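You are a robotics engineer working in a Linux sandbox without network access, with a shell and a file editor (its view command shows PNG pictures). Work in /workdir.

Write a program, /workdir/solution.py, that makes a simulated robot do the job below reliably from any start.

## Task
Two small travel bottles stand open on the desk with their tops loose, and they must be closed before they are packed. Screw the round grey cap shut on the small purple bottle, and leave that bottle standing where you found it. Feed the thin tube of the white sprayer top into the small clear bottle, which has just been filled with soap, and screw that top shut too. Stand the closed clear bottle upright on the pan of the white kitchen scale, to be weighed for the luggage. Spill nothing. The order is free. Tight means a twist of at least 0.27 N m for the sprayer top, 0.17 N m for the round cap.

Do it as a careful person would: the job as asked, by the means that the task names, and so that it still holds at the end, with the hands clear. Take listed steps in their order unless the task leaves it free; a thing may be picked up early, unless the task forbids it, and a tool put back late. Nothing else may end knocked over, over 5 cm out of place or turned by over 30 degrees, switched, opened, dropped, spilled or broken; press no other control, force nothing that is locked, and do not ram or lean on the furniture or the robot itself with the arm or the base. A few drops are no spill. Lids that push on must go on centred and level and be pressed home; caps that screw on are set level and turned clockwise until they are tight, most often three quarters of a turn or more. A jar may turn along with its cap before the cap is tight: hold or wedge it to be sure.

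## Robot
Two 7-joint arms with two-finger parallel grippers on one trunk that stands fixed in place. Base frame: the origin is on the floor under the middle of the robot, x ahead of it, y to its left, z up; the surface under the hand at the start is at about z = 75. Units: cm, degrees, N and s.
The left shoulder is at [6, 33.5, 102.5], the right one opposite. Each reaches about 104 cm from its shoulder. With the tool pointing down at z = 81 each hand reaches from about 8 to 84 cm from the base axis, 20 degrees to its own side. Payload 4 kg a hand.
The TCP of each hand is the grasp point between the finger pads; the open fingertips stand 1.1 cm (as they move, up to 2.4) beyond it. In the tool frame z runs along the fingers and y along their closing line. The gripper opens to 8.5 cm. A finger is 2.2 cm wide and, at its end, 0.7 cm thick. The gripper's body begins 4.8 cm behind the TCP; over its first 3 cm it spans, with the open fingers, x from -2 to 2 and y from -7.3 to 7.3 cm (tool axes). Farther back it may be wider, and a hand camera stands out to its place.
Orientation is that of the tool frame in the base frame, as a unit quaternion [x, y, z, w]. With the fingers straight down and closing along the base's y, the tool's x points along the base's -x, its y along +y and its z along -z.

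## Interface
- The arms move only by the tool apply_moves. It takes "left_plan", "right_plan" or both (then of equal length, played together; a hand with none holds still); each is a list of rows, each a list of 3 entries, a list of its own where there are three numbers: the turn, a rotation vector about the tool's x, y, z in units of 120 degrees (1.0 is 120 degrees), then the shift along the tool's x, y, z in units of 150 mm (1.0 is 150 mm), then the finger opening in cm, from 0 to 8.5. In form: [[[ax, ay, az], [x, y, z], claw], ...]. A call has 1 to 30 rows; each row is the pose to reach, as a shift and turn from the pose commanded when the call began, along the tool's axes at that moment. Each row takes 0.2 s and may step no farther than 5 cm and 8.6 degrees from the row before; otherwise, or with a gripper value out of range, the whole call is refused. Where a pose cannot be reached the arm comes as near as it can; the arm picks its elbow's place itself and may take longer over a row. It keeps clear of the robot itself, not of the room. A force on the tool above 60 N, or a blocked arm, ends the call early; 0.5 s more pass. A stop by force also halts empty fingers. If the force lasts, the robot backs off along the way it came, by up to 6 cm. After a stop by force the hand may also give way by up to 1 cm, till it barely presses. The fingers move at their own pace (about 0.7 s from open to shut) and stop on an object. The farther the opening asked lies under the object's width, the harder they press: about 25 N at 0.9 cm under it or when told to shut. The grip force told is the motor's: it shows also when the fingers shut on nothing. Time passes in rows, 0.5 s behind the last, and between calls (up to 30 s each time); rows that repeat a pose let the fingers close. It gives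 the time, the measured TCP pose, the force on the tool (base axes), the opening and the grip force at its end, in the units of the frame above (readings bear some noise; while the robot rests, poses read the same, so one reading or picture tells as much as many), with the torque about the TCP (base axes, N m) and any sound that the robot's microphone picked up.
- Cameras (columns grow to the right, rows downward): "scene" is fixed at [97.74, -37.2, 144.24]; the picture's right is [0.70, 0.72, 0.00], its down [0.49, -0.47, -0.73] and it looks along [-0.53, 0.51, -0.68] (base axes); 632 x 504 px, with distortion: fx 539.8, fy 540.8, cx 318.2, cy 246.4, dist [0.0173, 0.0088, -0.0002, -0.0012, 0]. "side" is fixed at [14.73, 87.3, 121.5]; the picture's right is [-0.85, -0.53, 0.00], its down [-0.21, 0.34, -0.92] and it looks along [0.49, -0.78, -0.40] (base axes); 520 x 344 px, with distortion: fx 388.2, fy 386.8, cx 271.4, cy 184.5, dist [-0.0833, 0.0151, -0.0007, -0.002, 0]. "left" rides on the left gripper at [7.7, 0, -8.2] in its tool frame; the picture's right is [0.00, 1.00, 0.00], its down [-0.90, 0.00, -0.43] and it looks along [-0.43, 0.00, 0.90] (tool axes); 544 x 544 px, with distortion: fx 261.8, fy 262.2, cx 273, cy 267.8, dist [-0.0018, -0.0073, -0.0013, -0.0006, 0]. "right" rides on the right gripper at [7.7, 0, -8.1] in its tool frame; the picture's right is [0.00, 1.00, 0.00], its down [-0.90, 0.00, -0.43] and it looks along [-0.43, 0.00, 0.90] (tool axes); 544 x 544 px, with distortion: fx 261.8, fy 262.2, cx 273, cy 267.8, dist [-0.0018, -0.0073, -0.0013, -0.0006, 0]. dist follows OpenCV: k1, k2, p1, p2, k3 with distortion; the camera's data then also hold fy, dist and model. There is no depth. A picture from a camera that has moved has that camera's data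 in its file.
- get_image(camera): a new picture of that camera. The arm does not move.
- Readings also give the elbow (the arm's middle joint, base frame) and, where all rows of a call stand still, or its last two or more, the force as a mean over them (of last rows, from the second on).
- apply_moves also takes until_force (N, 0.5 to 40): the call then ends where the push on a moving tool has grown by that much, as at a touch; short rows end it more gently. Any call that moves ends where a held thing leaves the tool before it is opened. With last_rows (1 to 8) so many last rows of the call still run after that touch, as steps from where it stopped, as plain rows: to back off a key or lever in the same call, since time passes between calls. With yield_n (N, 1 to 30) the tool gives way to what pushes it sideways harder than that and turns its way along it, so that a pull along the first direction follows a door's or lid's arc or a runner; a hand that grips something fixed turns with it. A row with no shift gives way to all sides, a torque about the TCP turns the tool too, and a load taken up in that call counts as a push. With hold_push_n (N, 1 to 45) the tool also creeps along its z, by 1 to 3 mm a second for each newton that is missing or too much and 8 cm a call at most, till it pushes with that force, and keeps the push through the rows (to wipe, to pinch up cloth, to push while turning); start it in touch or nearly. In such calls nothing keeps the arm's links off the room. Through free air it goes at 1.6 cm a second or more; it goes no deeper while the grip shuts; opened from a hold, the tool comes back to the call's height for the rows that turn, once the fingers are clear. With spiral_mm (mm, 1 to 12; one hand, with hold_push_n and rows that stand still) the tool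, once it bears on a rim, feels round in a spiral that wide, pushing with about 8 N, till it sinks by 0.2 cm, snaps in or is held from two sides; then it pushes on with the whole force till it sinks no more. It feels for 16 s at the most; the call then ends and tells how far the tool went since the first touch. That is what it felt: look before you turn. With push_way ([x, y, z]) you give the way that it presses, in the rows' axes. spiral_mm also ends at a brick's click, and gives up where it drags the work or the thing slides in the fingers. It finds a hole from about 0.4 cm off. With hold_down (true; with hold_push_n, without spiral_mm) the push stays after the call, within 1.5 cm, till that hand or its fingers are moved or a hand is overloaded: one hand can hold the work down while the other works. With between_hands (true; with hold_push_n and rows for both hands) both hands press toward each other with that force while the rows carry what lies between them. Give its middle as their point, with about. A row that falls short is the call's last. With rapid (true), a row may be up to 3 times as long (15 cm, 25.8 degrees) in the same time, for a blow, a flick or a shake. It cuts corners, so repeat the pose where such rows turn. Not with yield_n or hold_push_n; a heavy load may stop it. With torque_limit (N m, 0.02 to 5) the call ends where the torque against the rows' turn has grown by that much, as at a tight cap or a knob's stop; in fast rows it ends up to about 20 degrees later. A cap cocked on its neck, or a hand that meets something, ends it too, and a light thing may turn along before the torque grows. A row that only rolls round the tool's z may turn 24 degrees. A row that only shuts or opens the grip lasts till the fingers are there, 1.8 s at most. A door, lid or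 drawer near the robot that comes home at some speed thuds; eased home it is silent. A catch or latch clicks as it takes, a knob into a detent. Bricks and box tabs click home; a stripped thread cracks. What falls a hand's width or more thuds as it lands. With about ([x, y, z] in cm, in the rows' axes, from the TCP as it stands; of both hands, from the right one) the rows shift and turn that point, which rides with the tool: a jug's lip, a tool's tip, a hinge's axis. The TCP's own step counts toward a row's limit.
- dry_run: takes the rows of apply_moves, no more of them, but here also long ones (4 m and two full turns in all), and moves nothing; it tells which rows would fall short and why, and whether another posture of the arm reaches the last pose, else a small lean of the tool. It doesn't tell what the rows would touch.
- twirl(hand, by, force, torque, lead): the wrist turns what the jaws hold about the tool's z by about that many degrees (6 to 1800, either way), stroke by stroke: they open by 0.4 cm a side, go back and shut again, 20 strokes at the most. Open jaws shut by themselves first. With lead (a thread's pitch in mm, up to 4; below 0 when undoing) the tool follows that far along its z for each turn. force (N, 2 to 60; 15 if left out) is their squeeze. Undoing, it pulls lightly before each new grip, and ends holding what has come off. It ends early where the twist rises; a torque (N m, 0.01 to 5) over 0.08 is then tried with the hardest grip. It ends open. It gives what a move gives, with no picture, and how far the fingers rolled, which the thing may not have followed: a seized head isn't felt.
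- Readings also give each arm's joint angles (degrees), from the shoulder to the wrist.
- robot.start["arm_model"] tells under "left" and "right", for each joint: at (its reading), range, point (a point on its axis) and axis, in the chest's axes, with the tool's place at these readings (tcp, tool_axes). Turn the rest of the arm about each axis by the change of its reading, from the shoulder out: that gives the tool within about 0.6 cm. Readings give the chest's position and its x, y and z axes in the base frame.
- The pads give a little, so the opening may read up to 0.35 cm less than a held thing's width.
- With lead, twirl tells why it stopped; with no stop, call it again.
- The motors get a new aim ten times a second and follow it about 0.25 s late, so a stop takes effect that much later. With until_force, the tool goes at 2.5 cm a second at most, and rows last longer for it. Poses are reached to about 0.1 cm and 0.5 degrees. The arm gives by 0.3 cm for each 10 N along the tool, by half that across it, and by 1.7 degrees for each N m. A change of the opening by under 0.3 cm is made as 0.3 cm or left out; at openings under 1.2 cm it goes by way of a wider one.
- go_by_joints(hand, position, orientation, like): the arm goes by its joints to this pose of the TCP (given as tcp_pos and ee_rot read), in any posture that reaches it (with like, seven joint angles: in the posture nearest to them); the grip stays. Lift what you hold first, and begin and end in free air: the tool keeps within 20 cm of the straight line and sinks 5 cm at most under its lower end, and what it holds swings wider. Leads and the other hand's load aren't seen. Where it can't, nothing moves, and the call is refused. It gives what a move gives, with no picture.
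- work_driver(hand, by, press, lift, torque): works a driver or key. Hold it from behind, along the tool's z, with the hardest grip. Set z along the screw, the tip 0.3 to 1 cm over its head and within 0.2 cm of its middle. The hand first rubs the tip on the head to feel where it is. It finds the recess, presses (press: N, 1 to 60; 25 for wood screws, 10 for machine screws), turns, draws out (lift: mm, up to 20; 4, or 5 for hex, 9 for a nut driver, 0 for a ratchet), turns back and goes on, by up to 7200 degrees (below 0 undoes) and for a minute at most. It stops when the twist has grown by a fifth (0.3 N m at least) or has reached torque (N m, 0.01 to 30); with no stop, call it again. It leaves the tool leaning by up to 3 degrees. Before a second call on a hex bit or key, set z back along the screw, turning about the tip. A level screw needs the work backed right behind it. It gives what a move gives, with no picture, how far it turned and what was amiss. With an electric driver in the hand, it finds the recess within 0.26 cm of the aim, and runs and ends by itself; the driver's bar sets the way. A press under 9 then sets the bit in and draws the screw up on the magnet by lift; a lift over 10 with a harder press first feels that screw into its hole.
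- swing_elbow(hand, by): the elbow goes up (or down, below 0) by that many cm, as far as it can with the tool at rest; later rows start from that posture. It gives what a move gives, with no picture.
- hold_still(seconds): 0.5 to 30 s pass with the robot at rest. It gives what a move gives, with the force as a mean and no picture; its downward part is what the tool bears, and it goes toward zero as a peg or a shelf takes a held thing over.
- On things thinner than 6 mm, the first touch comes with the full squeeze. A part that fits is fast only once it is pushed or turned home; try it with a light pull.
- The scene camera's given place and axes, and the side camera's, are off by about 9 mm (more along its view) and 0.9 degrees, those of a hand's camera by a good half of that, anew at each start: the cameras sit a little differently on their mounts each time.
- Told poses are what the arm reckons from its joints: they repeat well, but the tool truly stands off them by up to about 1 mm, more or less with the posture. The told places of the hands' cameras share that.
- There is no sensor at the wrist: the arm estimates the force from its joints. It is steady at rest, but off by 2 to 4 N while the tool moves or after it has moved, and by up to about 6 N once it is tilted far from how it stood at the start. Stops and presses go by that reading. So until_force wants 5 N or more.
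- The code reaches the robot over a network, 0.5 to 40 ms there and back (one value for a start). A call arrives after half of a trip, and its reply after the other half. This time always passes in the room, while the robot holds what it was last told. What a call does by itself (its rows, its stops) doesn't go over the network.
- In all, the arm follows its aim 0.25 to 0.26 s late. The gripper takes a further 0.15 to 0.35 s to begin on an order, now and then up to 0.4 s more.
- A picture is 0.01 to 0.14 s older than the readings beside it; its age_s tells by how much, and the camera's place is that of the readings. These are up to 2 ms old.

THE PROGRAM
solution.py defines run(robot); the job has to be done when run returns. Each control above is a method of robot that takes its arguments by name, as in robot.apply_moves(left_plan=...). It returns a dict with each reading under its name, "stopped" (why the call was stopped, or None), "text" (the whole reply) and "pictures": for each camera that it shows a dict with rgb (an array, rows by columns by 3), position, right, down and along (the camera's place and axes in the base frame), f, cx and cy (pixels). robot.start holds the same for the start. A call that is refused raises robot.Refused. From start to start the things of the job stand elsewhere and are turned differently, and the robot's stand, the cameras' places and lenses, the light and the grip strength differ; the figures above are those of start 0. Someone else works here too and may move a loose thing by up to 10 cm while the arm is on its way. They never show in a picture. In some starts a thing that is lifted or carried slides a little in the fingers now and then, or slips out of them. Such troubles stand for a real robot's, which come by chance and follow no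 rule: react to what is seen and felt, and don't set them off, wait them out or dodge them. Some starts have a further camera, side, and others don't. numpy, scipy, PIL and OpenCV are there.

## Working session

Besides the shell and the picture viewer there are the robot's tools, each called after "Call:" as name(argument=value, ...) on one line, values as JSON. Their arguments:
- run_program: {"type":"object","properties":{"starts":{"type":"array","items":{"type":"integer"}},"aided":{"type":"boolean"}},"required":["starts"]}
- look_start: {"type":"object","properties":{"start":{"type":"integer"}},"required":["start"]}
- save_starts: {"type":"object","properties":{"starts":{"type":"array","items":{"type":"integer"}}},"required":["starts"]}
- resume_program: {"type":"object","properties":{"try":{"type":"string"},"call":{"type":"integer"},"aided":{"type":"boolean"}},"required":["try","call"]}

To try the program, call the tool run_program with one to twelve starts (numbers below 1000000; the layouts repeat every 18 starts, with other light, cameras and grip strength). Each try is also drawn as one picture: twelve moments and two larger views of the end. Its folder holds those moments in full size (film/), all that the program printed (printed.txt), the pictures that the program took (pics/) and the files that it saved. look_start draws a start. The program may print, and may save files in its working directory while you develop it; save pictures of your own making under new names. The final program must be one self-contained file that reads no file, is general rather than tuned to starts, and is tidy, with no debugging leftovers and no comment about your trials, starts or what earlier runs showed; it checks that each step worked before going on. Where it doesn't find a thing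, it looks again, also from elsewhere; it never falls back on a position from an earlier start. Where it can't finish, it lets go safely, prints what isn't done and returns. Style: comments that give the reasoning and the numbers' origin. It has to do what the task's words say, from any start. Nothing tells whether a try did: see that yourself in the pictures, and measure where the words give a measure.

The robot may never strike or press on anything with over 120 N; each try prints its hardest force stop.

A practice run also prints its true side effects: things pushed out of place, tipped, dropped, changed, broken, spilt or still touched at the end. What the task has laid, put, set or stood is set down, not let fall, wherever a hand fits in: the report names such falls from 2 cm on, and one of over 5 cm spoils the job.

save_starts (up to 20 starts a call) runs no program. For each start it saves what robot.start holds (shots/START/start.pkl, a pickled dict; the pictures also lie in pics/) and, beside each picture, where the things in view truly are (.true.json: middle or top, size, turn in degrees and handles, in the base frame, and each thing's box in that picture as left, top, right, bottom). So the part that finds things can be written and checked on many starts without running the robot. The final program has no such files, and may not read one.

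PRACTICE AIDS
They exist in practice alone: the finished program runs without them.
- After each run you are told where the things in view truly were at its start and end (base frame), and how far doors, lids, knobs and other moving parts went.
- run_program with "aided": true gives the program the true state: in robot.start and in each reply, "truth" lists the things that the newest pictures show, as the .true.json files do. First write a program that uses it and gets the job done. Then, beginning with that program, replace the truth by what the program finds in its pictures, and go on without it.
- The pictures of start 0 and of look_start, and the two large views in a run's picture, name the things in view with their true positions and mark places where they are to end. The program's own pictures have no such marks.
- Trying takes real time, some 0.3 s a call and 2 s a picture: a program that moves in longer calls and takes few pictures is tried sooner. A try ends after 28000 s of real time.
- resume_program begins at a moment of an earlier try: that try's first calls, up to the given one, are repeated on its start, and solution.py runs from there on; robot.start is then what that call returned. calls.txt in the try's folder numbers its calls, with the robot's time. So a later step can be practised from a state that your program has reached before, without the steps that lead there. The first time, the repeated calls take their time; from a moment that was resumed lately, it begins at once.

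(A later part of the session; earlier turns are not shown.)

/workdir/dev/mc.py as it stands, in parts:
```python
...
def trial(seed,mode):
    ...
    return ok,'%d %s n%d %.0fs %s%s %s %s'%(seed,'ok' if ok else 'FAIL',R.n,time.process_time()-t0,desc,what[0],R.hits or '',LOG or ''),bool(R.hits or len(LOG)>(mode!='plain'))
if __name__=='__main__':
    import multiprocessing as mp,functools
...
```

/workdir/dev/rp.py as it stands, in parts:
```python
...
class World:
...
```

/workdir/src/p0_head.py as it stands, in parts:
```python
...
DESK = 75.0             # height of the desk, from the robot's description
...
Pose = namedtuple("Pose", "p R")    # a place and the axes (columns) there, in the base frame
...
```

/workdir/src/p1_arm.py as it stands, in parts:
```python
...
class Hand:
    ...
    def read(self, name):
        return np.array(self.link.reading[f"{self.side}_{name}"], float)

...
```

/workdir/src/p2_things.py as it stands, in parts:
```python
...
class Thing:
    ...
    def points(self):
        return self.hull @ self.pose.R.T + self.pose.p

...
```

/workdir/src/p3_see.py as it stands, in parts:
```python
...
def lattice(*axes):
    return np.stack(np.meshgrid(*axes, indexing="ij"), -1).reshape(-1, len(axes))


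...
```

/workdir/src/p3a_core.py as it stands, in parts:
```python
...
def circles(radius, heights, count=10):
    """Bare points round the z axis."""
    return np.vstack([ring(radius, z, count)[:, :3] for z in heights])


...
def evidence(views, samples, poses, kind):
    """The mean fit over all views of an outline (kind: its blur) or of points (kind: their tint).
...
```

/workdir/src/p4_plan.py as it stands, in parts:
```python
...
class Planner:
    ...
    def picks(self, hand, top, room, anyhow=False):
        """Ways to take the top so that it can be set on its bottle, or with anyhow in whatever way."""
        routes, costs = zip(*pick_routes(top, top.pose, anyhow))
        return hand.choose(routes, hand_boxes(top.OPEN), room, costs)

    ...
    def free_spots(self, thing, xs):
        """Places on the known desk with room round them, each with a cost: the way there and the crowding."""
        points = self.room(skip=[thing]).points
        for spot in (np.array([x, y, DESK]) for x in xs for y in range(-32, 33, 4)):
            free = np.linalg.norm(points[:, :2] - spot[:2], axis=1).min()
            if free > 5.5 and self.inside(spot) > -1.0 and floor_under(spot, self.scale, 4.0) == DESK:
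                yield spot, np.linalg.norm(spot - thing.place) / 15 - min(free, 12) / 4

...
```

```bash
cd /workdir; cat > dev/why.py <<'EOF'
import sys; sys.argv=[sys.argv[0]]+sys.argv[1:]
exec(open('/workdir/dev/mc.py').read().split("if __name__")[0])
P=builtins.print
old=Planner.relay
ims=[]
def draw(s,extra=()):
    im=np.full((400,450,3),255,np.uint8); px=lambda p:(int(225-5*p[1]),int(400-5*(p[0]-20)))
    for t in s.things:
        if t.place is not None:
            for p in t.points(): cv2.circle(im,px(p),1,{'k':(0,0,0),'p':(200,0,200),'c':(0,150,200),'s':(200,100,0),'r':(100,100,100)}[t.name[0]],-1)
    for p in extra: cv2.circle(im,px(p),2,(0,200,0),-1)
    for x in range(30,100,10): cv2.putText(im,str(x),(0,px((x,0))[1]),0,.35,(0,0,0))
    for y in range(-40,41,10): cv2.putText(im,str(y),(px((0,y))[0],395),0,.35,(0,0,0))
    ims.append(im)
def relay(s,b):
    room=s.room(); top=b.top
    fs=[p for p,c in s.free_spots(b,range(44,72,4))]
    P(' free bottle spots',len(fs),'top spots',len(list(s.free_spots(top,range(56,77,4)))),'picks',[len(s.picks(h,top,room)) for h in s.hands],'anyhow',[len(s.picks(h,top,room,True)) for h in s.hands])
    draw(s,fs)
    return old(s,b)
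Planner.relay=relay
for seed in sys.argv[2].split(','): P(trial(int(seed),sys.argv[1])[1][:150])
while len(ims)%3: ims.append(ims[0]*0)
cv2.imwrite('/workdir/dev/why.png',np.vstack([np.hstack(ims[i:i+3]) for i in range(0,len(ims),3)]))
EOF
python dev/why.py plain 0,30,43,78,87,107
```

```text
 free bottle spots 5 top spots 6 picks [0, 0] anyhow [0, 8]
0 FAIL n79 4s ki[53  1] pu[46 18] cl[89 -1] sp[72 -6] ro[ 57 -12]  ['clear bottle: no two hands get at the clear bottle and its top', 'standing the cl
 free bottle spots 3 top spots 0 picks [0, 0] anyhow [0, 0]
30 FAIL n79 2s ki[44 -2] pu[ 57 -19] cl[ 66 -15] sp[ 62 -10] ro[ 47 -17]  ['clear bottle: no two hands get at the clear bottle and its top', 'standing
 free bottle spots 2 top spots 7 picks [0, 2] anyhow [0, 16]
43 FAIL n78 8s ki[40  0] pu[47 -8] cl[76 13] sp[68 -6] ro[ 52 -12]  ['clear bottle: no two hands get at the clear bottle and its top', 'standing the c
 free bottle spots 11 top spots 21 picks [0, 0] anyhow [0, 0]
78 FAIL n76 2s ki[54 19] pu[ 66 -11] cl[ 83 -10] sp[72 -6] ro[ 57 -12]  ['clear bottle: no two hands get at the clear bottle and its top', 'standing t
 free bottle spots 1 top spots 4 picks [0, 2] anyhow [0, 16]
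87 FAIL n77 2s ki[49  6] pu[53 -7] cl[72 -4] sp[68 -6] ro[ 52 -12]  ['clear bottle: no two hands get at the clear bottle and its top', 'standing the c
 free bottle spots 11 top spots 5 picks [0, 0] anyhow [0, 0]
107 FAIL n78 2s ki[44 18] pu[54 -3] cl[65 -9] sp[62 -6] ro[ 47 -12]  ['clear bottle: no two hands get at the clear bottle and its top', 'standing the 
```

View /workdir/dev/why.png

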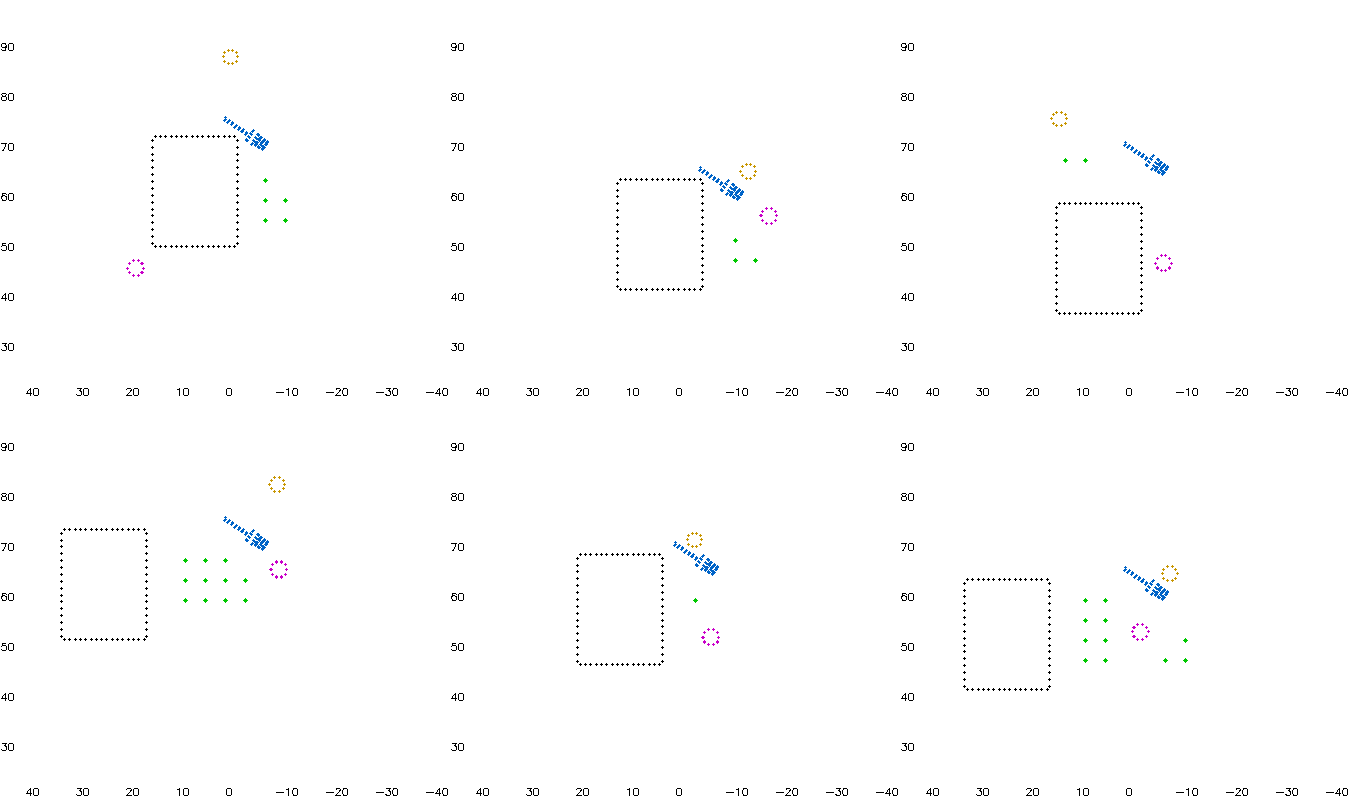

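```bash
cd /workdir; cat src/p3a_core.py src/p3_see.py
```

```text
# ------------------------------------------------------------------------------------------------
# Outlines and pictures
# ------------------------------------------------------------------------------------------------
# An outline is an array with a row for each sample: a point (3), the edge's direction there (3),
# a radius, and the normal (3) of a face that must be turned to the camera for the edge to show,
# or zeros. With a radius the edge is the silhouette of a rod that runs through the point.

NEAR, FAR = 1, -1


def line(a, b, count, radius=0.0):
    a, b = np.array(a, float), np.array(b, float)
    parts = (np.arange(count)[:, None] + 0.5) / count
    return np.hstack([a + parts * (b - a), np.tile([*unit(b - a), radius, 0, 0, 0], (count, 1))])


def wall(radius, low, high, count):
    """Both sides of a cylinder round the z axis."""
    return np.vstack([line((0, 0, low), (0, 0, high), count, r) for r in (radius, -radius)])


def ring(radius, height, count, part=0, rounding=0.0):
    """A circle round the z axis: all of it, or its NEAR or FAR part."""
    a = (np.arange(count) + 0.5) * 2 * np.pi / count
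    out = np.column_stack([np.cos(a), np.sin(a), 0 * a])
    return np.hstack([(radius - rounding) * out + (height - rounding) * UP, np.cross(UP, out),
                      np.full((count, 1), rounding), part * out])


def frame(length, width, middle, count, corner):
    """The sides of a level rectangle, short of its corners."""
    x, y = np.array([length / 2, 0, 0]), np.array([0, width / 2, 0])
    return np.vstack([line(middle + s * a - b + corner * unit(b), middle + s * a + b - corner * unit(b), count)
                      for a, b in ((x, y), (y, x)) for s in (1, -1)])


def moved(outline, pose):
    p, R = pose
    return np.hstack([outline[:, :3] @ R.T + p, outline[:, 3:6] @ R.T, outline[:, 6:7], outline[:, 7:] @ R.T])


def circles(radius, heights, count=10):
    """Bare points round the z axis."""
    return np.vstack([ring(radius, z, count)[:, :3] for z in heights])


def packed(*layers):
    """Layers of values between -2.5 and 2.5 as one image of bytes; a survey keeps over a hundred."""
    return np.clip(np.dstack(layers) * 50 + 128.5, 0, 255).astype(np.uint8)


def sample(image, u, v):
    """A packed image's values at many places; 0 outside it."""
    values = [cv2.remap(image, u[i:i + 30000], v[i:i + 30000], cv2.INTER_LINEAR, borderValue=(128,) * 3)
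              for i in range(0, len(u), 30000)]
    return (np.concatenate(values) - np.float32(128)) / 50


def blurred(image, sigma):
    return cv2.GaussianBlur(image, (0, 0), sigma)


def ramp(x, none, full):
    return np.clip((x - none) / (full - none), 0, 1)


def pale(light, red, blue):
    return ramp(np.abs(red), 0.25, 0.12) * ramp(np.abs(blue), 0.22, 0.12) * ramp(light, -1.3, -0.8)


# How far a pixel has a tint, from its green and from its red and blue against its green, all three
# as logarithms and with the white desk at 0. The limits lie between the things' own colours and
# those round them: the purple label has a blue of 0.3, the grey cap of 0.04, the mat a red of 1.5.
TINTS = {
    "pale": pale,
    "lilac": lambda light, red, blue: pale(light, red, blue) * ramp(blue - red / 4, -0.01, 0.05),
    "violet": lambda light, red, blue: ramp(blue, 0.08, 0.2) * ramp(red, 0.5, 0.3) * ramp(light, -1.6, -1.3),
    "soap": lambda light, red, blue: ramp(blue, 0.0, -0.1) * ramp(light, -0.2, -0.45) * ramp(red, 1.3, 0.9),
    "dark": lambda light, red, blue: ramp(light, -0.6, -1.1)}


class View:
    """A picture of a hand's camera, freed of distortion."""

    def __init__(self, picture, tool, opening):
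        self.focal, self.centre = np.array([picture["f"], picture["fy"]]), np.array([picture["cx"], picture["cy"]])
        lens = np.vstack([np.column_stack([np.diag(self.focal), self.centre]), UP])
        self.rgb = cv2.undistort(np.asarray(picture["rgb"]), lens, np.asarray(picture["dist"], float))
        self.told = self.camera = Pose(np.array(picture["position"], float), Rotation.from_matrix(
            np.column_stack([picture[axis] for axis in ("right", "down", "along")])).as_matrix())
        self.tool, self.opening = tool, opening
        self.free = np.zeros(self.rgb.shape[:2], bool)
        self.free[6:-6, 6:-6] = True
        self.fields = {}

    def pixels(self, points):
        local = (points - self.camera.p) @ self.camera.R
        return local[..., :2] / np.maximum(local[..., 2:], 1) * self.focal + self.centre

    def settle(self, mount, white):
        """Shift the camera to where it truly sits on the hand, and blank the hand's own fingers."""
        self.camera, self.white = shifted(self.told, self.tool.R @ mount), white
        self.blank(self.tool, box_points(hand_boxes(self.opening)[:4], 2))

    def blank_finger(self, tool, opening):
        """Blank the nearer finger of the other hand; its farther one is behind what it holds."""
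        fingers = box_points(hand_boxes(opening)[:3], 2).reshape(2, -1, 3)
        self.blank(tool, fingers[int((self.camera.p - tool.p) @ tool.R[:, 1] < 0)])

    def blank(self, tool, boxes):
        """Leave out of account what boxes hide, given by their corners in that tool's frame."""
        hidden = np.zeros(self.free.shape, np.uint8)
        for corners in boxes.reshape(-1, 8, 3):
            corners = self.pixels(corners @ tool.R.T + tool.p)
            cv2.fillConvexPoly(hidden, cv2.convexHull(corners.astype(np.int32)), 1)
        self.free[cv2.dilate(hidden, np.ones((5, 5), np.uint8)) > 0] = False
        self.fields = {}

    def edges(self, sigma):
        """Per pixel the edge's strength as a vector at twice its angle, and whether the view is free.

        Taking away a wider blur drops the soft shadows; dividing by the neighbourhood makes the
        faint edge of a grey cap on the desk count about as much as a bold one.
        """
        if sigma not in self.fields:
            image = np.sqrt(self.rgb.astype(np.float32) + 8) @ np.float32([[1, 1, 1], [1, -1, 1], [1, 0, -2]])
            image = blurred(image, sigma) - blurred(image, 3 * sigma)
            gx, gy = (cv2.Sobel(image, -1, *way, scale=sigma / 8) for way in ((1, 0), (0, 1)))
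            grain = np.median((gx * gx + gy * gy)[self.free][::7], axis=0) + np.float32([0.06, 0.02, 0.03]) ** 2
            xx, yy, xy = ((a * b) @ (1 / grain) for a, b in ((gx, gx), (gy, gy), (gx, gy)))
            around = blurred(xx + yy, 2.5 * sigma) + 12
            gain = self.free / np.sqrt(around * (xx + yy + 12))
            self.fields[sigma] = packed((xx - yy) * gain, 2 * xy * gain, self.free)
        return self.fields[sigma]

    def tint(self, name):
        """Per pixel how far it has that tint, and whether the view is free."""
        if name not in self.fields:
            red, light, blue = np.moveaxis(np.log(blurred(self.rgb.astype(np.float32), 1.2) + 8) - self.white, 2, 0)
            self.fields[name] = packed(TINTS[name](light, red - light, blue - light) * self.free, self.free)
        return self.fields[name]

    def trace(self, outline, poses):
        """Where the outline falls for each of the poses: column, row, the edge's direction, and if it shows."""
        R = (self.camera.R.T @ poses.R).astype(np.float32)
        origin = ((poses.p - self.camera.p) @ self.camera.R).astype(np.float32)
        outline = outline.astype(np.float32)
        (x, y, z), (a, b, c), (k, l, m) = (np.moveaxis(R @ outline[:, i:i + 3].T, -2, 0) for i in (0, 3, 7))
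        x, y, z = x + origin[:, :1], y + origin[:, 1:2], z + origin[:, 2:]
        n = np.array([y * c - z * b, z * a - x * c, x * b - y * a])     # across both the ray and the edge
        radius = outline[:, 6]
        aside = (n * n).sum(0) - radius ** 2        # a rod that is seen end on has no silhouette
        reach = radius / np.sqrt(np.maximum(aside, 1e-2))
        x, y, z = x + reach * n[0], y + reach * n[1], z + reach * n[2]
        shows = (z > 1) & (x * k + y * l + z * m <= 0) & (aside > 3 * radius ** 2)
        z = np.maximum(z, 1)
        x, y = x / z, y / z
        u, v = (np.float32(f) * w + np.float32(middle) for f, w, middle in zip(self.focal, (x, y), self.centre))
        return u, v, a - x * c, b - y * c, shows

    def match(self, outline, poses, sigma):
        """For each pose and sample: how well the picture has that edge there, and how much it counts."""
        u, v, du, dv, shows = self.trace(outline, poses)
        field = sample(self.edges(sigma), u, v)
        fit = ((dv * dv - du * du) * field[..., 0] - 2 * du * dv * field[..., 1]) / (du * du + dv * dv + 1e-9)
        return fit * shows, field[..., 2] * shows

    def shade(self, points, poses, name):
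        """The same for the tint at bare points."""
        pixels = self.pixels(points @ np.swapaxes(poses.R, 1, 2) + poses.p[:, None]).astype(np.float32)
        return np.moveaxis(sample(self.tint(name), pixels[..., 0], pixels[..., 1]), 2, 0)


def evidence(views, samples, poses, kind):
    """The mean fit over all views of an outline (kind: its blur) or of points (kind: their tint).

    What is hardly in view counts for less.
    """
    total, count = np.zeros(len(poses.p)), np.full(len(poses.p), 0.5 * len(samples))
    size = np.linalg.norm(samples[:, :3], axis=1).max()
    for view in views:
        local = (poses.p - view.camera.p) @ view.camera.R
        near = np.flatnonzero(np.abs(local[:, :2]).max(1) < local[:, 2] + size)      # the lens takes in 45 degrees
        for part in np.array_split(near, len(near) // 2000 + 1) if len(near) else ():
            fit, weight = (view.shade if kind in TINTS else view.match)(samples, Pose(poses.p[part], poses.R[part]), kind)
            total[part] += fit.sum(1)
            count[part] += weight.sum(1)
    return total / count


def climb(score, seeds, spread, rounds, tries=60):
    """Improve each seed (a row of numbers) by trying others round it, ever closer. Gives them and their scores."""
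    random = np.random.default_rng(0)
    for k in range(rounds):
        steps = random.uniform(-1, 1, (tries, seeds.shape[1])) * spread * 0.6 ** k
        steps[0] = 0
        trials = seeds[:, None] + steps
        scores = score(trials.reshape(-1, seeds.shape[1])).reshape(len(seeds), tries)
        seeds = trials[np.arange(len(seeds)), scores.argmax(1)]
    return seeds, scores.max(1)


def distinct(rows, scores, apart, count):
    """Indices of the best rows whose places lie apart."""
    scores, chosen = scores.copy(), []
    while len(chosen) < count and scores.max() > -np.inf:
        chosen.append(scores.argmax())
        scores[np.linalg.norm(rows[:, :2] - rows[chosen[-1], :2], axis=1) < apart] = -np.inf
    return chosen


# ------------------------------------------------------------------------------------------------
# Seeing
# ------------------------------------------------------------------------------------------------

NEARBY = 14.0           # how far from its last place a thing is sought: someone may move it by 10


def lattice(*axes):
    return np.stack(np.meshgrid(*axes, indexing="ij"), -1).reshape(-1, len(axes))


def pad_outline(opening):
    """The edges of the finger pads that the hand's own camera sees, in the tool frame."""
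    half, tip = opening / 2, fingertip(opening)
    return np.vstack([edge for s in (1, -1) for edge in (
        line((0.6, s * (half + 0.12), tip - 0.5), (0.6, s * (half + 0.55), tip - 0.5), 5, -s * 0.5),
        line((-0.5, s * half, tip), (0.5, s * half, tip), 5),
        line((-1.1, s * half, tip - 3.4), (-1.1, s * half, tip - 0.7), 8),
        line((1.1, s * (half + 0.65), tip - 1.1), (1.1, s * (half + 0.65), tip - 0.5), 3),
        line((-1.1, s * (half + 0.1), tip - 3.75), (-1.1, s * (half + 0.4), tip - 3.75), 2))])


def tinted(views, thing, poses):
    return sum(weight * evidence(views, points, poses, tint) for points, tint, weight in thing.spots)


def freedoms(shifts, turns=()):
    """Rows of a shift (cm) and a rotation vector (degrees): how far a pose may be off, either way."""
    return np.array([[*shift, 0, 0, 0] for shift in shifts] + [[0, 0, 0, *vector] for vector in turns])


def snap(views, outline, pose, free, pivot, doubt=0.05):
    """The pose within those freedoms at which the views best show the outline, and how well they do.

    Turns go about the pivot. Using a freedom to the full costs doubt, so what does not show stays put.
    """
    def poses(rows):
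        twists = rows @ free
        turns = turn(twists[:, 3:])
        return Pose(pivot + twists[:, :3] + turns @ (pose.p - pivot), turns @ pose.R)

    def score(sigma):
        return lambda rows: evidence(views, outline, poses(rows), sigma) - doubt * (rows ** 2).sum(1)

    count = len(free)
    rows = np.random.default_rng(0).uniform(-1, 1, (2 * 5 ** count + 200, count))
    rows *= np.linspace(0.3, 1.0, len(rows))[:, None] ** 0.5
    rows, scores = climb(score(2.2), rows[np.argsort(-score(2.2)(rows))[:16]], np.full(count, 0.35), 4, 25 * count)
    rows, scores = climb(score(1.2), rows, np.full(count, 0.1), 3, 15 * count)
    best = poses(rows[[scores.argmax()]])
    return Pose(best.p[0], best.R[0]), evidence(views, outline, best, 1.2)[0] * (1 + 0.5 / len(views))


def anchor(view, bottle, outline):
    """Shift the view's camera so that it sees the held bottle just where that is thought to be.

    What is then measured in the view is measured against the bottle, and the camera's errors cancel.
    """
    ray = unit(bottle.place + 6.0 * UP - view.camera.p)
    across = unit(np.cross(ray, view.camera.R[:, 1]))
    free = freedoms([0.6 * across, 0.6 * np.cross(ray, across)])
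    seen, _ = snap([view], outline, bottle.pose, free, bottle.place)
    view.camera = shifted(view.camera, bottle.place - seen.p)


class Eyes:
    def __init__(self, link, scale):
        self.link, self.scale = link, scale
        self.cameras = {}       # for each hand: how far its camera sits off its told place, and its white
        self.doubts = []        # things and the places where a close look did not bear them out

    def shoot(self, hand):
        view = View(self.link.robot.get_image(camera=hand.side)["pictures"][hand.side], hand.pose, hand.opening)
        if hand.side in self.cameras:
            view.settle(*self.cameras[hand.side])
        return view

    def calibrate(self, hand, views):
        """The cameras sit about 0.5 off their told places; the hand's own pads show by how much."""
        if hand.side in self.cameras or not views:
            return
        mount = np.zeros(3)
        for reach, count, sigma in ((1.7, 23, 2.0), (0.3, 11, 1.0), (0.08, 9, 1.0)):
            mounts = mount + lattice(*[np.linspace(-reach, reach, count)] * 3)
            fits = sum(view.match(pad_outline(view.opening), Pose(view.tool.p - mounts @ view.tool.R.T,
                                                                  view.tool.R[None]), sigma)[0].mean(1) for view in views)
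            mount = mounts[fits.argmax()]
        colours = np.log(np.vstack([view.rgb[::4, ::4].reshape(-1, 3) for view in views]).astype(np.float32) + 8)
        colours = colours[np.ptp(colours, axis=1) < 0.35]
        white = np.median(colours[colours[:, 1] >= np.percentile(colours[:, 1], 70)], axis=0)
        self.cameras[hand.side] = (mount, white)
        for view in views:
            view.settle(mount, white)

    # ---- things at rest

    def resting(self, thing, rows):
        return thing.resting(rows, None if thing is self.scale else self.scale)

    def score(self, thing, views, rows, sigma, every=1):
        """How well the views together show the thing at each of the rows (x, y, yaw)."""
        poses = self.resting(thing, rows)
        return evidence(views, thing.outline[::every], poses, sigma) + tinted(views, thing, poses)

    def verdict(self, thing, views, row):
        """The same for one row, where each view may be off by 0.3: the cameras are not known better."""
        slack = np.linspace(-0.3, 0.3, 7)
        poses, total, count = self.resting(thing, row + lattice(slack, slack, [0])), 0.0, 0.0
        for view in views:
            fit, weight = (part.sum(1) for part in view.match(thing.outline, poses, 1.0))
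            total, count = total + fit.max(), count + weight[fit.argmax()]
        return total / max(count, len(thing.outline) * 0.75) + tinted(views, thing, self.resting(thing, row[None]))[0]

    def refine(self, thing, views, rows):
        """From rows that a search in steps of 0.5 gave to the best rows near them."""
        rows = rows[distinct(rows, self.score(thing, views, rows, 2.2, 2), 1.0, 5 + len(rows) // 120)]
        spread = np.array([0.5, 0.5, 0.5 * thing.yaw_per_cm])
        rows, _ = climb(lambda rows: self.score(thing, views, rows, 1.8), rows, spread, 3)
        return climb(lambda rows: self.score(thing, views, rows, 1.0), rows, spread / 3, 4, 30)

    def nearby(self, thing, views):
        """The best row within about 1.5 of where the thing is thought to be."""
        steps = np.linspace(-1.5, 1.5, 9)
        rows = thing.row(thing.pose) + lattice(steps, steps, np.unique(steps * 0.6 * thing.yaw_per_cm))
        rows, scores = self.refine(thing, views, rows)
        return rows[scores.argmax()]

    def doubted(self, thing, row):
        return sum(other is thing and np.linalg.norm(place - row[:2]) < 1.0 for other, place in self.doubts)

    def search(self, thing, views, others):
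        """The best row for the thing in its circle, clear of the others, and its verdict."""
        places = lattice(np.arange(28.0, 102.0, 0.5), np.arange(-52.0, 62.0, 0.5), [0.0])
        places = places[np.linalg.norm(places[:, :2] - thing.circle[0], axis=1) < thing.circle[1]]
        for other in others:
            if other is not self.scale:
                places = places[np.linalg.norm(places[:, :2] - other.place[:2], axis=1) > other.radius + 0.5]
        if len(thing.yaws) > 1:     # its first spots do not hang on the yaw, and rule out most places
            points, tint, _ = thing.spots[0]
            places = places[evidence(views, points, self.resting(thing, places), tint) > 0.25]
        rows = (places[:, None] + np.outer(thing.yaws, UP)).reshape(-1, 3)
        if not len(rows):
            return None, 0.0
        rough = np.concatenate([self.score(thing, views, part, 3.0, 3) for part in np.array_split(rows, len(thing.yaws))])
        rows, _ = self.refine(thing, views, rows[np.argsort(-rough)[:20000]])
        verdicts = [self.verdict(thing, views, row) for row in rows]
        best = np.argmax([verdict - 0.08 * self.doubted(thing, row) for row, verdict in zip(rows, verdicts)])
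        note("search", thing.name, rows[best].round(2), np.sort(verdicts)[::-1][:3].round(2), err(thing, rows[best]))
        return rows[best], verdicts[best]

    def find(self, things, views, leniency):
        """Give each thing its pose, or None where the views do not show it."""
        for thing in things:
            if thing.pose is not None:
                thing.forget(NEARBY)
        for thing in things:
            row, verdict = self.search(thing, views, [other for other in things if other.pose is not None])
            # In a small circle little else looks like it, so less proof will do.
            if verdict > thing.FOUND * leniency * (0.75 if thing.circle[1] <= NEARBY else 1.0):
                thing.pose = thing.lying(row, None if thing is self.scale else self.scale)

    def confirm(self, thing, views, insist=True):
        """Check in the last view that the thing is still where it was, and place it better from all.

        A place that was doubted before and then found again by a search needs less proof.
        """
        was, row = thing.row(thing.pose), self.nearby(thing, views)
        verdict = self.verdict(thing, views[-1:], row)
        note("confirm", thing.name, "%.2f" % verdict, (row - was).round(2), err(thing, row))
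        if verdict > thing.STILL_THERE - 0.1 * self.doubted(thing, was):
            thing.pose = thing.lying(row, None if thing is self.scale else self.scale)
        elif insist:
            self.doubts.append((thing, was[:2]))
            raise Setback(f"the {thing.name} is not where it was")

    # ---- things in a hand

    def sight_stood(self, hand):
        """Place the bottle that the hand has just shut on: the pads have centred it between them."""
        bottle, tool = hand.held, hand.pose
        across = tool.R[:, 1]
        along = unit(np.cross(across, UP))
        pose = shifted(bottle.pose, -((bottle.place - tool.p) @ across) * across)
        seen, fit = snap([self.shoot(hand)], bottle.outline, pose, freedoms([0.6 * along, 0.3 * across]), pose.p)
        bottle.pose = shifted(pose, ((seen.p - pose.p) @ along) * along)
        hand.in_hand = seen_from(tool, bottle.pose)
        note("stood", "%.2f" % fit, err(bottle, bottle.place))

    def sight_carried(self, hand):
        """See whether the bottle has slid or tipped between the pads."""
        pose, fit = self.held_pose(hand.held.outline, self.shoot(hand), None, hand.in_hand)
        note("carried", "%.2f" % fit, (seen_from(hand.pose, pose).p - hand.in_hand.p).round(2), pose.R[:, 2].round(2))
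        hand.in_hand = seen_from(hand.pose, pose)

    def pair(self, *hands):
        """The views of two hands that work together, each without the other's finger."""
        views = [self.shoot(hand) for hand in hands]
        for view, other in zip(views, hands[::-1]):
            view.blank_finger(other.pose, other.opening)
        return views

    def sight_top(self, hand, holder):
        """Measure the top in the hand against the bottle in the holder."""
        own, beside = self.pair(hand, holder)
        for view in (own, beside):
            anchor(view, holder.held, holder.held.outline)
        pose, fit = self.held_pose(hand.held.in_air, own, beside, hand.in_hand)
        note("top", "%.2f" % fit, (seen_from(hand.pose, pose).p - hand.in_hand.p).round(2), pose.R[:, 2].round(2), err2(hand.held, holder.held, pose))
        if fit < 0.3:
            raise Setback(f"the {hand.held.name} does not sit in the fingers as it should")
        hand.in_hand = seen_from(hand.pose, pose)

    def held_pose(self, outline, own, beside, in_hand):
        """Where the thing in the hand is, and how well it shows; it can slide and tip between the pads.

        The hand's own view tells little along its line of sight; the view from beside adds that.
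        """
        pose, hinge = carried(own.tool, in_hand), own.tool.R[:, 1]
        pads = own.tool.p + own.tool.R[:, 2]
        ray = unit(np.cross(np.cross(hinge, pads - own.camera.p), hinge))
        across = np.cross(ray, hinge)
        if beside is None:
            return snap([own], outline, pose, freedoms([1.2 * across, 0.6 * ray], [12 * hinge]), pads, 0.1)
        pose, _ = snap([own], outline, pose, freedoms([1.0 * across, 0.4 * hinge], [2.0 * ray]), pads)
        pose, _ = snap([own, beside], outline, pose, freedoms([1.2 * ray], [12 * hinge]), pads)
        free = freedoms([0.25 * across, 0.25 * hinge, 0.25 * ray], [2.0 * hinge, 2.0 * ray])
        return snap([own, beside], outline, pose, free, pose.p + 2.0 * pose.R[:, 2], 0.02)
```

```bash
cd /workdir; cat dev/f4.py dev/data.py; cat src/dev_tail.py; ls runs | tr '\n' ' '
```

```text
exec(open('/workdir/dev/rp.py').read())
import resource,sys,re
from m1 import layout
def rss(): return resource.getrusage(resource.RUSAGE_SELF).ru_maxrss//1024
cv2.setNumThreads(1)
for run in sys.argv[1:]:
    out=[]
    def note(*a): out.append('%s %s'%(a[1][:6],a[3][:1]))
    w=World(run,lambda m:'survey' in m['tag'] and m['i']<12); r0=rss(); t=time.process_time()
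    T=layout(int(re.search(r'start(\d+)',run)[1]))
    w.eyes.find(w.things,w.views,1.0)
    e=[]
    for th in w.things:
        try: e.append(None if th.pose is None else round(float(np.linalg.norm((th.place-true_pose(T,th)[0])[:2])),2))
        except KeyError: e.append('?')
    print(run,r0,rss(),'MB %.0fs'%(time.process_time()-t),*out,e,flush=True)
import pickle,glob,os,cv2,numpy as np
def load(run,pred=lambda m:True):
    M=pickle.load(open(f'/workdir/runs/{run}/meta.pkl','rb'))
    P=[p for p in sorted(glob.glob(f'/workdir/runs/{run}/pics/*.png'),key=lambda p:int(os.path.basename(p).split('_')[0])) if not os.path.basename(p).startswith('000_')]
    assert len(P)==len(M),(run,len(P),len(M))
    out=[]
    for i,(m,p) in enumerate(zip(M,P)):
        if m is None: continue
        m['i']=i; m['file']=p
        if pred(m):
            m['pic']['rgb']=cv2.imread(p)[:,:,::-1].copy(); out.append(m)
    return out
RUNS=['014_start0']+['015_start%d'%s for s in (2,3,4,5,9,11,12,14,15,16)]
NEW=['018_start18','018_start32']+['019_start%d'%s for s in range(19,31)]

# ---- development wrapper
import builtins, pickle, time, traceback
TRUTH={}; TAG=['']; META=[]
def note(*a):
    with open("log.txt","a") as f: builtins.print(*a,file=f)
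def print(*a):
    note('##',*a); builtins.print(*a)
def tagof():
    import sys
    f=sys._getframe(2); names=[]
    while f and len(names)<4:
        n=f.f_code.co_name
        if n not in('shoot','<listcomp>','call'): names.append(n)
        f=f.f_back
    return ' '.join(names[:2])
def dbg(job,holder,bottle):
    if not AIDED[0]: return ''
    job.link.robot._r and job.link.robot.take(job.link.robot._r.get_image(camera=holder.side)); META.append(None)
    A,B=(TRUTH[n] for n in (("round cap","cooling lotion bottle") if bottle is job.purple else ("sprayer top","travel spray bottle")))
    return 'rel %.0f bot %.0f tilt %d z %.1f'%(wrap(A["yaw"]-B["yaw"]),B["yaw"],B["tilt"],A["centre"][2])
AIDED=[False]
NAMES={'purple bottle':'cooling lotion bottle','clear bottle':'travel spray bottle','round cap':'round cap'}
def true_pose(T,thing):
    if thing.name=='sprayer top':
        a=unit(T['sprayer button']['axis']); return np.array(T['clear sprayer hood']['centre'])+1.9*a,a
    if thing.name=='kitchen scale': return np.array(T['kitchen scale pan']['top'])-[1.8,0,1.8],np.array([0.,0,1])
    t=T[NAMES[thing.name]]; h={'round cap':1.55,'purple bottle':3.75,'clear bottle':3.9}[thing.name]
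    return np.array(t['centre'])-[0,0,h],UP
def err(thing,row):
    if not AIDED[0]: return ''
    try: p,a=true_pose(TRUTH,thing)
    except KeyError: return '?'
    if thing.name=='kitchen scale': p=np.array(TRUTH['kitchen scale tare button']['centre'])
    return 'err %s'%(row[:2]-p[:2]).round(2)+(' %.0f'%wrap(row[2]-azimuth_of(a)) if thing.name=='sprayer top' else '')
def err2(top,bottle,pose):
    if not AIDED[0]: return ''
    p,a=true_pose(TRUTH,top); b,_=true_pose(TRUTH,bottle); e=pose.p-bottle.place-(p-b)
    return 'err %s tip %s'%(e.round(2),(e+6.65*(pose.R[:,2]-a))[:2].round(2))
class Spy:
    def state(s):
        j=s.job
        return dict(poses={t.name:t.pose and tuple(t.pose) for t in j.things},capped={b.name:b.capped for b in(j.purple,j.clear)},held={h.side:h.held and (h.held.name,tuple(h.in_hand)) for h in j.hands})
    def __init__(s,robot): s._r=robot; s.start=robot.start; s.Refused=robot.Refused; s.last=robot.start; s.n=0; s.seen={}; s.take(robot.start); s.job=None
    def take(s,r):
        for t in r.get('truth') or []: TRUTH[t['name']]=t
    def __getattr__(s,name):
        f=getattr(s._r,name)
        def call(**kw):
            try: r=f(**kw)
            except s.Refused as e:
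                note('REFUSED',str(e)[:60],*[np.round(v) for k,v in kw.items() if k in('position','like')]); raise
            s.n+=1
            if name=='get_image':
                s.take(r)
                p=r['pictures'][kw['camera']]
                META.append(dict(n=s.n,cam=kw['camera'],tag=tagof(),pic={k:v for k,v in p.items() if k!='rgb'},truth=dict(TRUTH),state=s.state(),read={k:v for k,v in s.last.items() if k not in('pictures','text','truth')}))
                if r.get('truth') and s.job: s.watch({t['name'] for t in r['truth']})
                return r
            s.last=r
            hs=[h for h in('left','right') if h+'_plan' in kw or kw.get('hand')==h]
            ex=' '.join(x for x in r['text'].split('\n') if not x.startswith(('left','right','chest','t:')))[:160]
            note('%d t%.0f'%(s.n,r['t']),name[:2],*['%s n%d p%s q%s o%.2f/%.0f F%s'%(h[0],len(kw.get(h+'_plan',[])),np.round(r[h+'_tcp_pos'],1),np.round(r[h+'_joint angles']).astype(int),r[h+'_opening'],r[h+'_finger_force'],np.round(r[h+'_wrist_force']).astype(int)) for h in hs],r['stopped'] or '',ex)
            return r
        return call
    def watch(s,names):
        j=s.job
        for th,n in((j.purple,'cooling lotion bottle'),(j.clear,'travel spray bottle'),(j.cap,'round cap'),(j.sprayer,'clear sprayer hood'),(j.scale,'kitchen scale pan')):
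            t=TRUTH.get(n)
            if not t or n not in names: continue
            p=np.array(t.get('centre') or t.get('top')); h=next((h for h in j.hands if h.held is th),None)
            key=(h.side if h else None)
            if h: p=(p-h.pose.p)@h.pose.R
            old=s.seen.get(n)
            if old and old[0]==key and np.linalg.norm(old[1]-p)<0.35: continue
            if old and old[0]==key: note('   WATCH',n,'in',key,old[1].round(2),'->',p.round(2),'tilt',t.get('tilt'),'yaw',t.get('yaw'))
            s.seen[n]=(key,p)
def run(robot):
    AIDED[0]=bool(robot.start.get('truth')); spy=Spy(robot); job=Job(spy); spy.job=job; t0=time.time()
    try: job.run()
    except Exception: print(traceback.format_exc()[-900:])
    note('END real %.0f cpu %.0f'%(time.time()-t0,time.process_time()))
    pickle.dump(META,open('meta.pkl','wb'))
014_start0 014_start2 015_start11 015_start12 015_start14 015_start15 015_start16 015_start2 015_start3 015_start4 015_start5 015_start9 016_start3 017_start3 018_start18 018_start32 019_start19 019_start20 019_start21 019_start22 019_start23 019_start24 019_start25 019_start26 019_start27 019_start28 019_start29 019_start30 020_start28 021_start28 022_start28 023_start33 023_start34 023_start37 023_start41 023_start42 023_start47 024_start37 025_start35 025_start36 025_start38 025_start39 025_start40 025_start43 025_start44 025_start45 025_start46 025_start48 025_start49 025_start50 026_start35 027_start35 028_start61 028_start62 028_start65 028_start66 028_start67 029_start51 029_start52 029_start53 029_start57 029_start58 029_start59 029_start63 029_start68 030_start54 030_start55 030_start56 030_start60 030_start64 030_start69 
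```

```bash
cd /workdir; cat dev/rp.py; cat > dev/bare.py <<'EOF'
exec(open('/workdir/dev/rp.py').read())
import sys
ims=[]
for run in sys.argv[1:]:
    w=World(run,lambda m:'survey' in m['tag'] and m['i']<12)
    xs,ys=np.arange(100.,25,-1),np.arange(60.,-60,-1)
    g=lattice(xs,ys,[DESK]); poses=Pose(g,np.tile(np.eye(3),(len(g),1,1)))
    e=evidence(w.views,np.zeros((1,3)),poses,'pale').reshape(len(xs),len(ys))
    e2=evidence(w.views,np.vstack([circles(4,[0],12),circles(2,[0],6)]),poses,'pale').reshape(len(xs),len(ys))
    im=cv2.cvtColor((np.clip(e,0,1)*255).astype(np.uint8),8); im[e2>0.8,0]=0
    im=cv2.resize(im,None,fx=3,fy=3,interpolation=0); cv2.putText(im,run,(0,12),0,.4,(0,0,255)); ims.append(im)
while len(ims)%4: ims.append(ims[0]*0)
cv2.imwrite('/workdir/dev/why.png',np.vstack([np.hstack(ims[i:i+4]) for i in range(0,len(ims),4)]))
EOF
cd dev; python bare.py 028_start61 028_start62 028_start65 028_start66 028_start67 029_start51 029_start52 029_start53 029_start57 029_start58 029_start59 029_start63 029_start68 025_start35 025_start36 025_start38
```

```text
import sys; sys.path.insert(0,'/workdir/dev')
from data import *; from mont import mont
import time
for f in ('p0_head','p1_arm','p3a_core','p2_things'): exec(open(f'/workdir/src/{f}.py').read())
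exec(open('/workdir/src/stub_eyes.py').read().split('class Eyes')[0])
exec(open('/workdir/src/p3_see.py').read())
_s=open('/workdir/dev/see.py').read(); exec(_s[_s.index('def mview'):_s.index('CAL=')])
def note(*a): pass
def err(*a): return ''
err2=err
class N:
    def __init__(s,n): s.name=n; s.side=n
class World:
    def __init__(s,run,pred=lambda m:True):
        s.cap,s.sprayer,s.scale=Cap(),Sprayer(),Scale(); s.purple,s.clear=purple_bottle(s.cap),clear_bottle(s.sprayer)
        s.things=[s.scale,s.purple,s.clear,s.sprayer,s.cap]; s.by={t.name:t for t in s.things}
        s.eyes=Eyes(None,s.scale); s.run=run
        f=f'/tmp/cal_{run}.pkl'
        if os.path.exists(f): s.eyes.cameras=pickle.load(open(f,'rb'))
        else:
            M=load(run,lambda m:m['i']<12 and 'survey' in m['tag'])
            for c in('left','right'): s.eyes.calibrate(N(c),[mview(m) for m in M if m['cam']==c])
            pickle.dump(s.eyes.cameras,open(f,'wb'))
        s.views=[]
        for m in load(run,pred):
            v=mview(m); v.settle(*s.eyes.cameras[m['cam']]); v.i=m['i']; v.tag=m['tag']; s.views.append(v)
    def restore(s,v):
        st=v.m['state']
        for t in s.things: p=st['poses'][t.name]; t.pose=p and Pose(*p)
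        for b in(s.purple,s.clear): b.capped=st['capped'][b.name]
    def true_row(s,v,t):
        p,a=true_pose(v.m['truth'],t)
        if t is s.scale: return t.row(Pose(p,np.eye(3)))
        return np.r_[p[:2],azimuth_of(a) if t is s.sprayer else 0]
def tpose(w,v,t):
    p,a=true_pose(v.m['truth'],t); x=unit(np.cross([0.3,1,0],a)); return Pose(p,np.column_stack([x,np.cross(a,x),a]))
```

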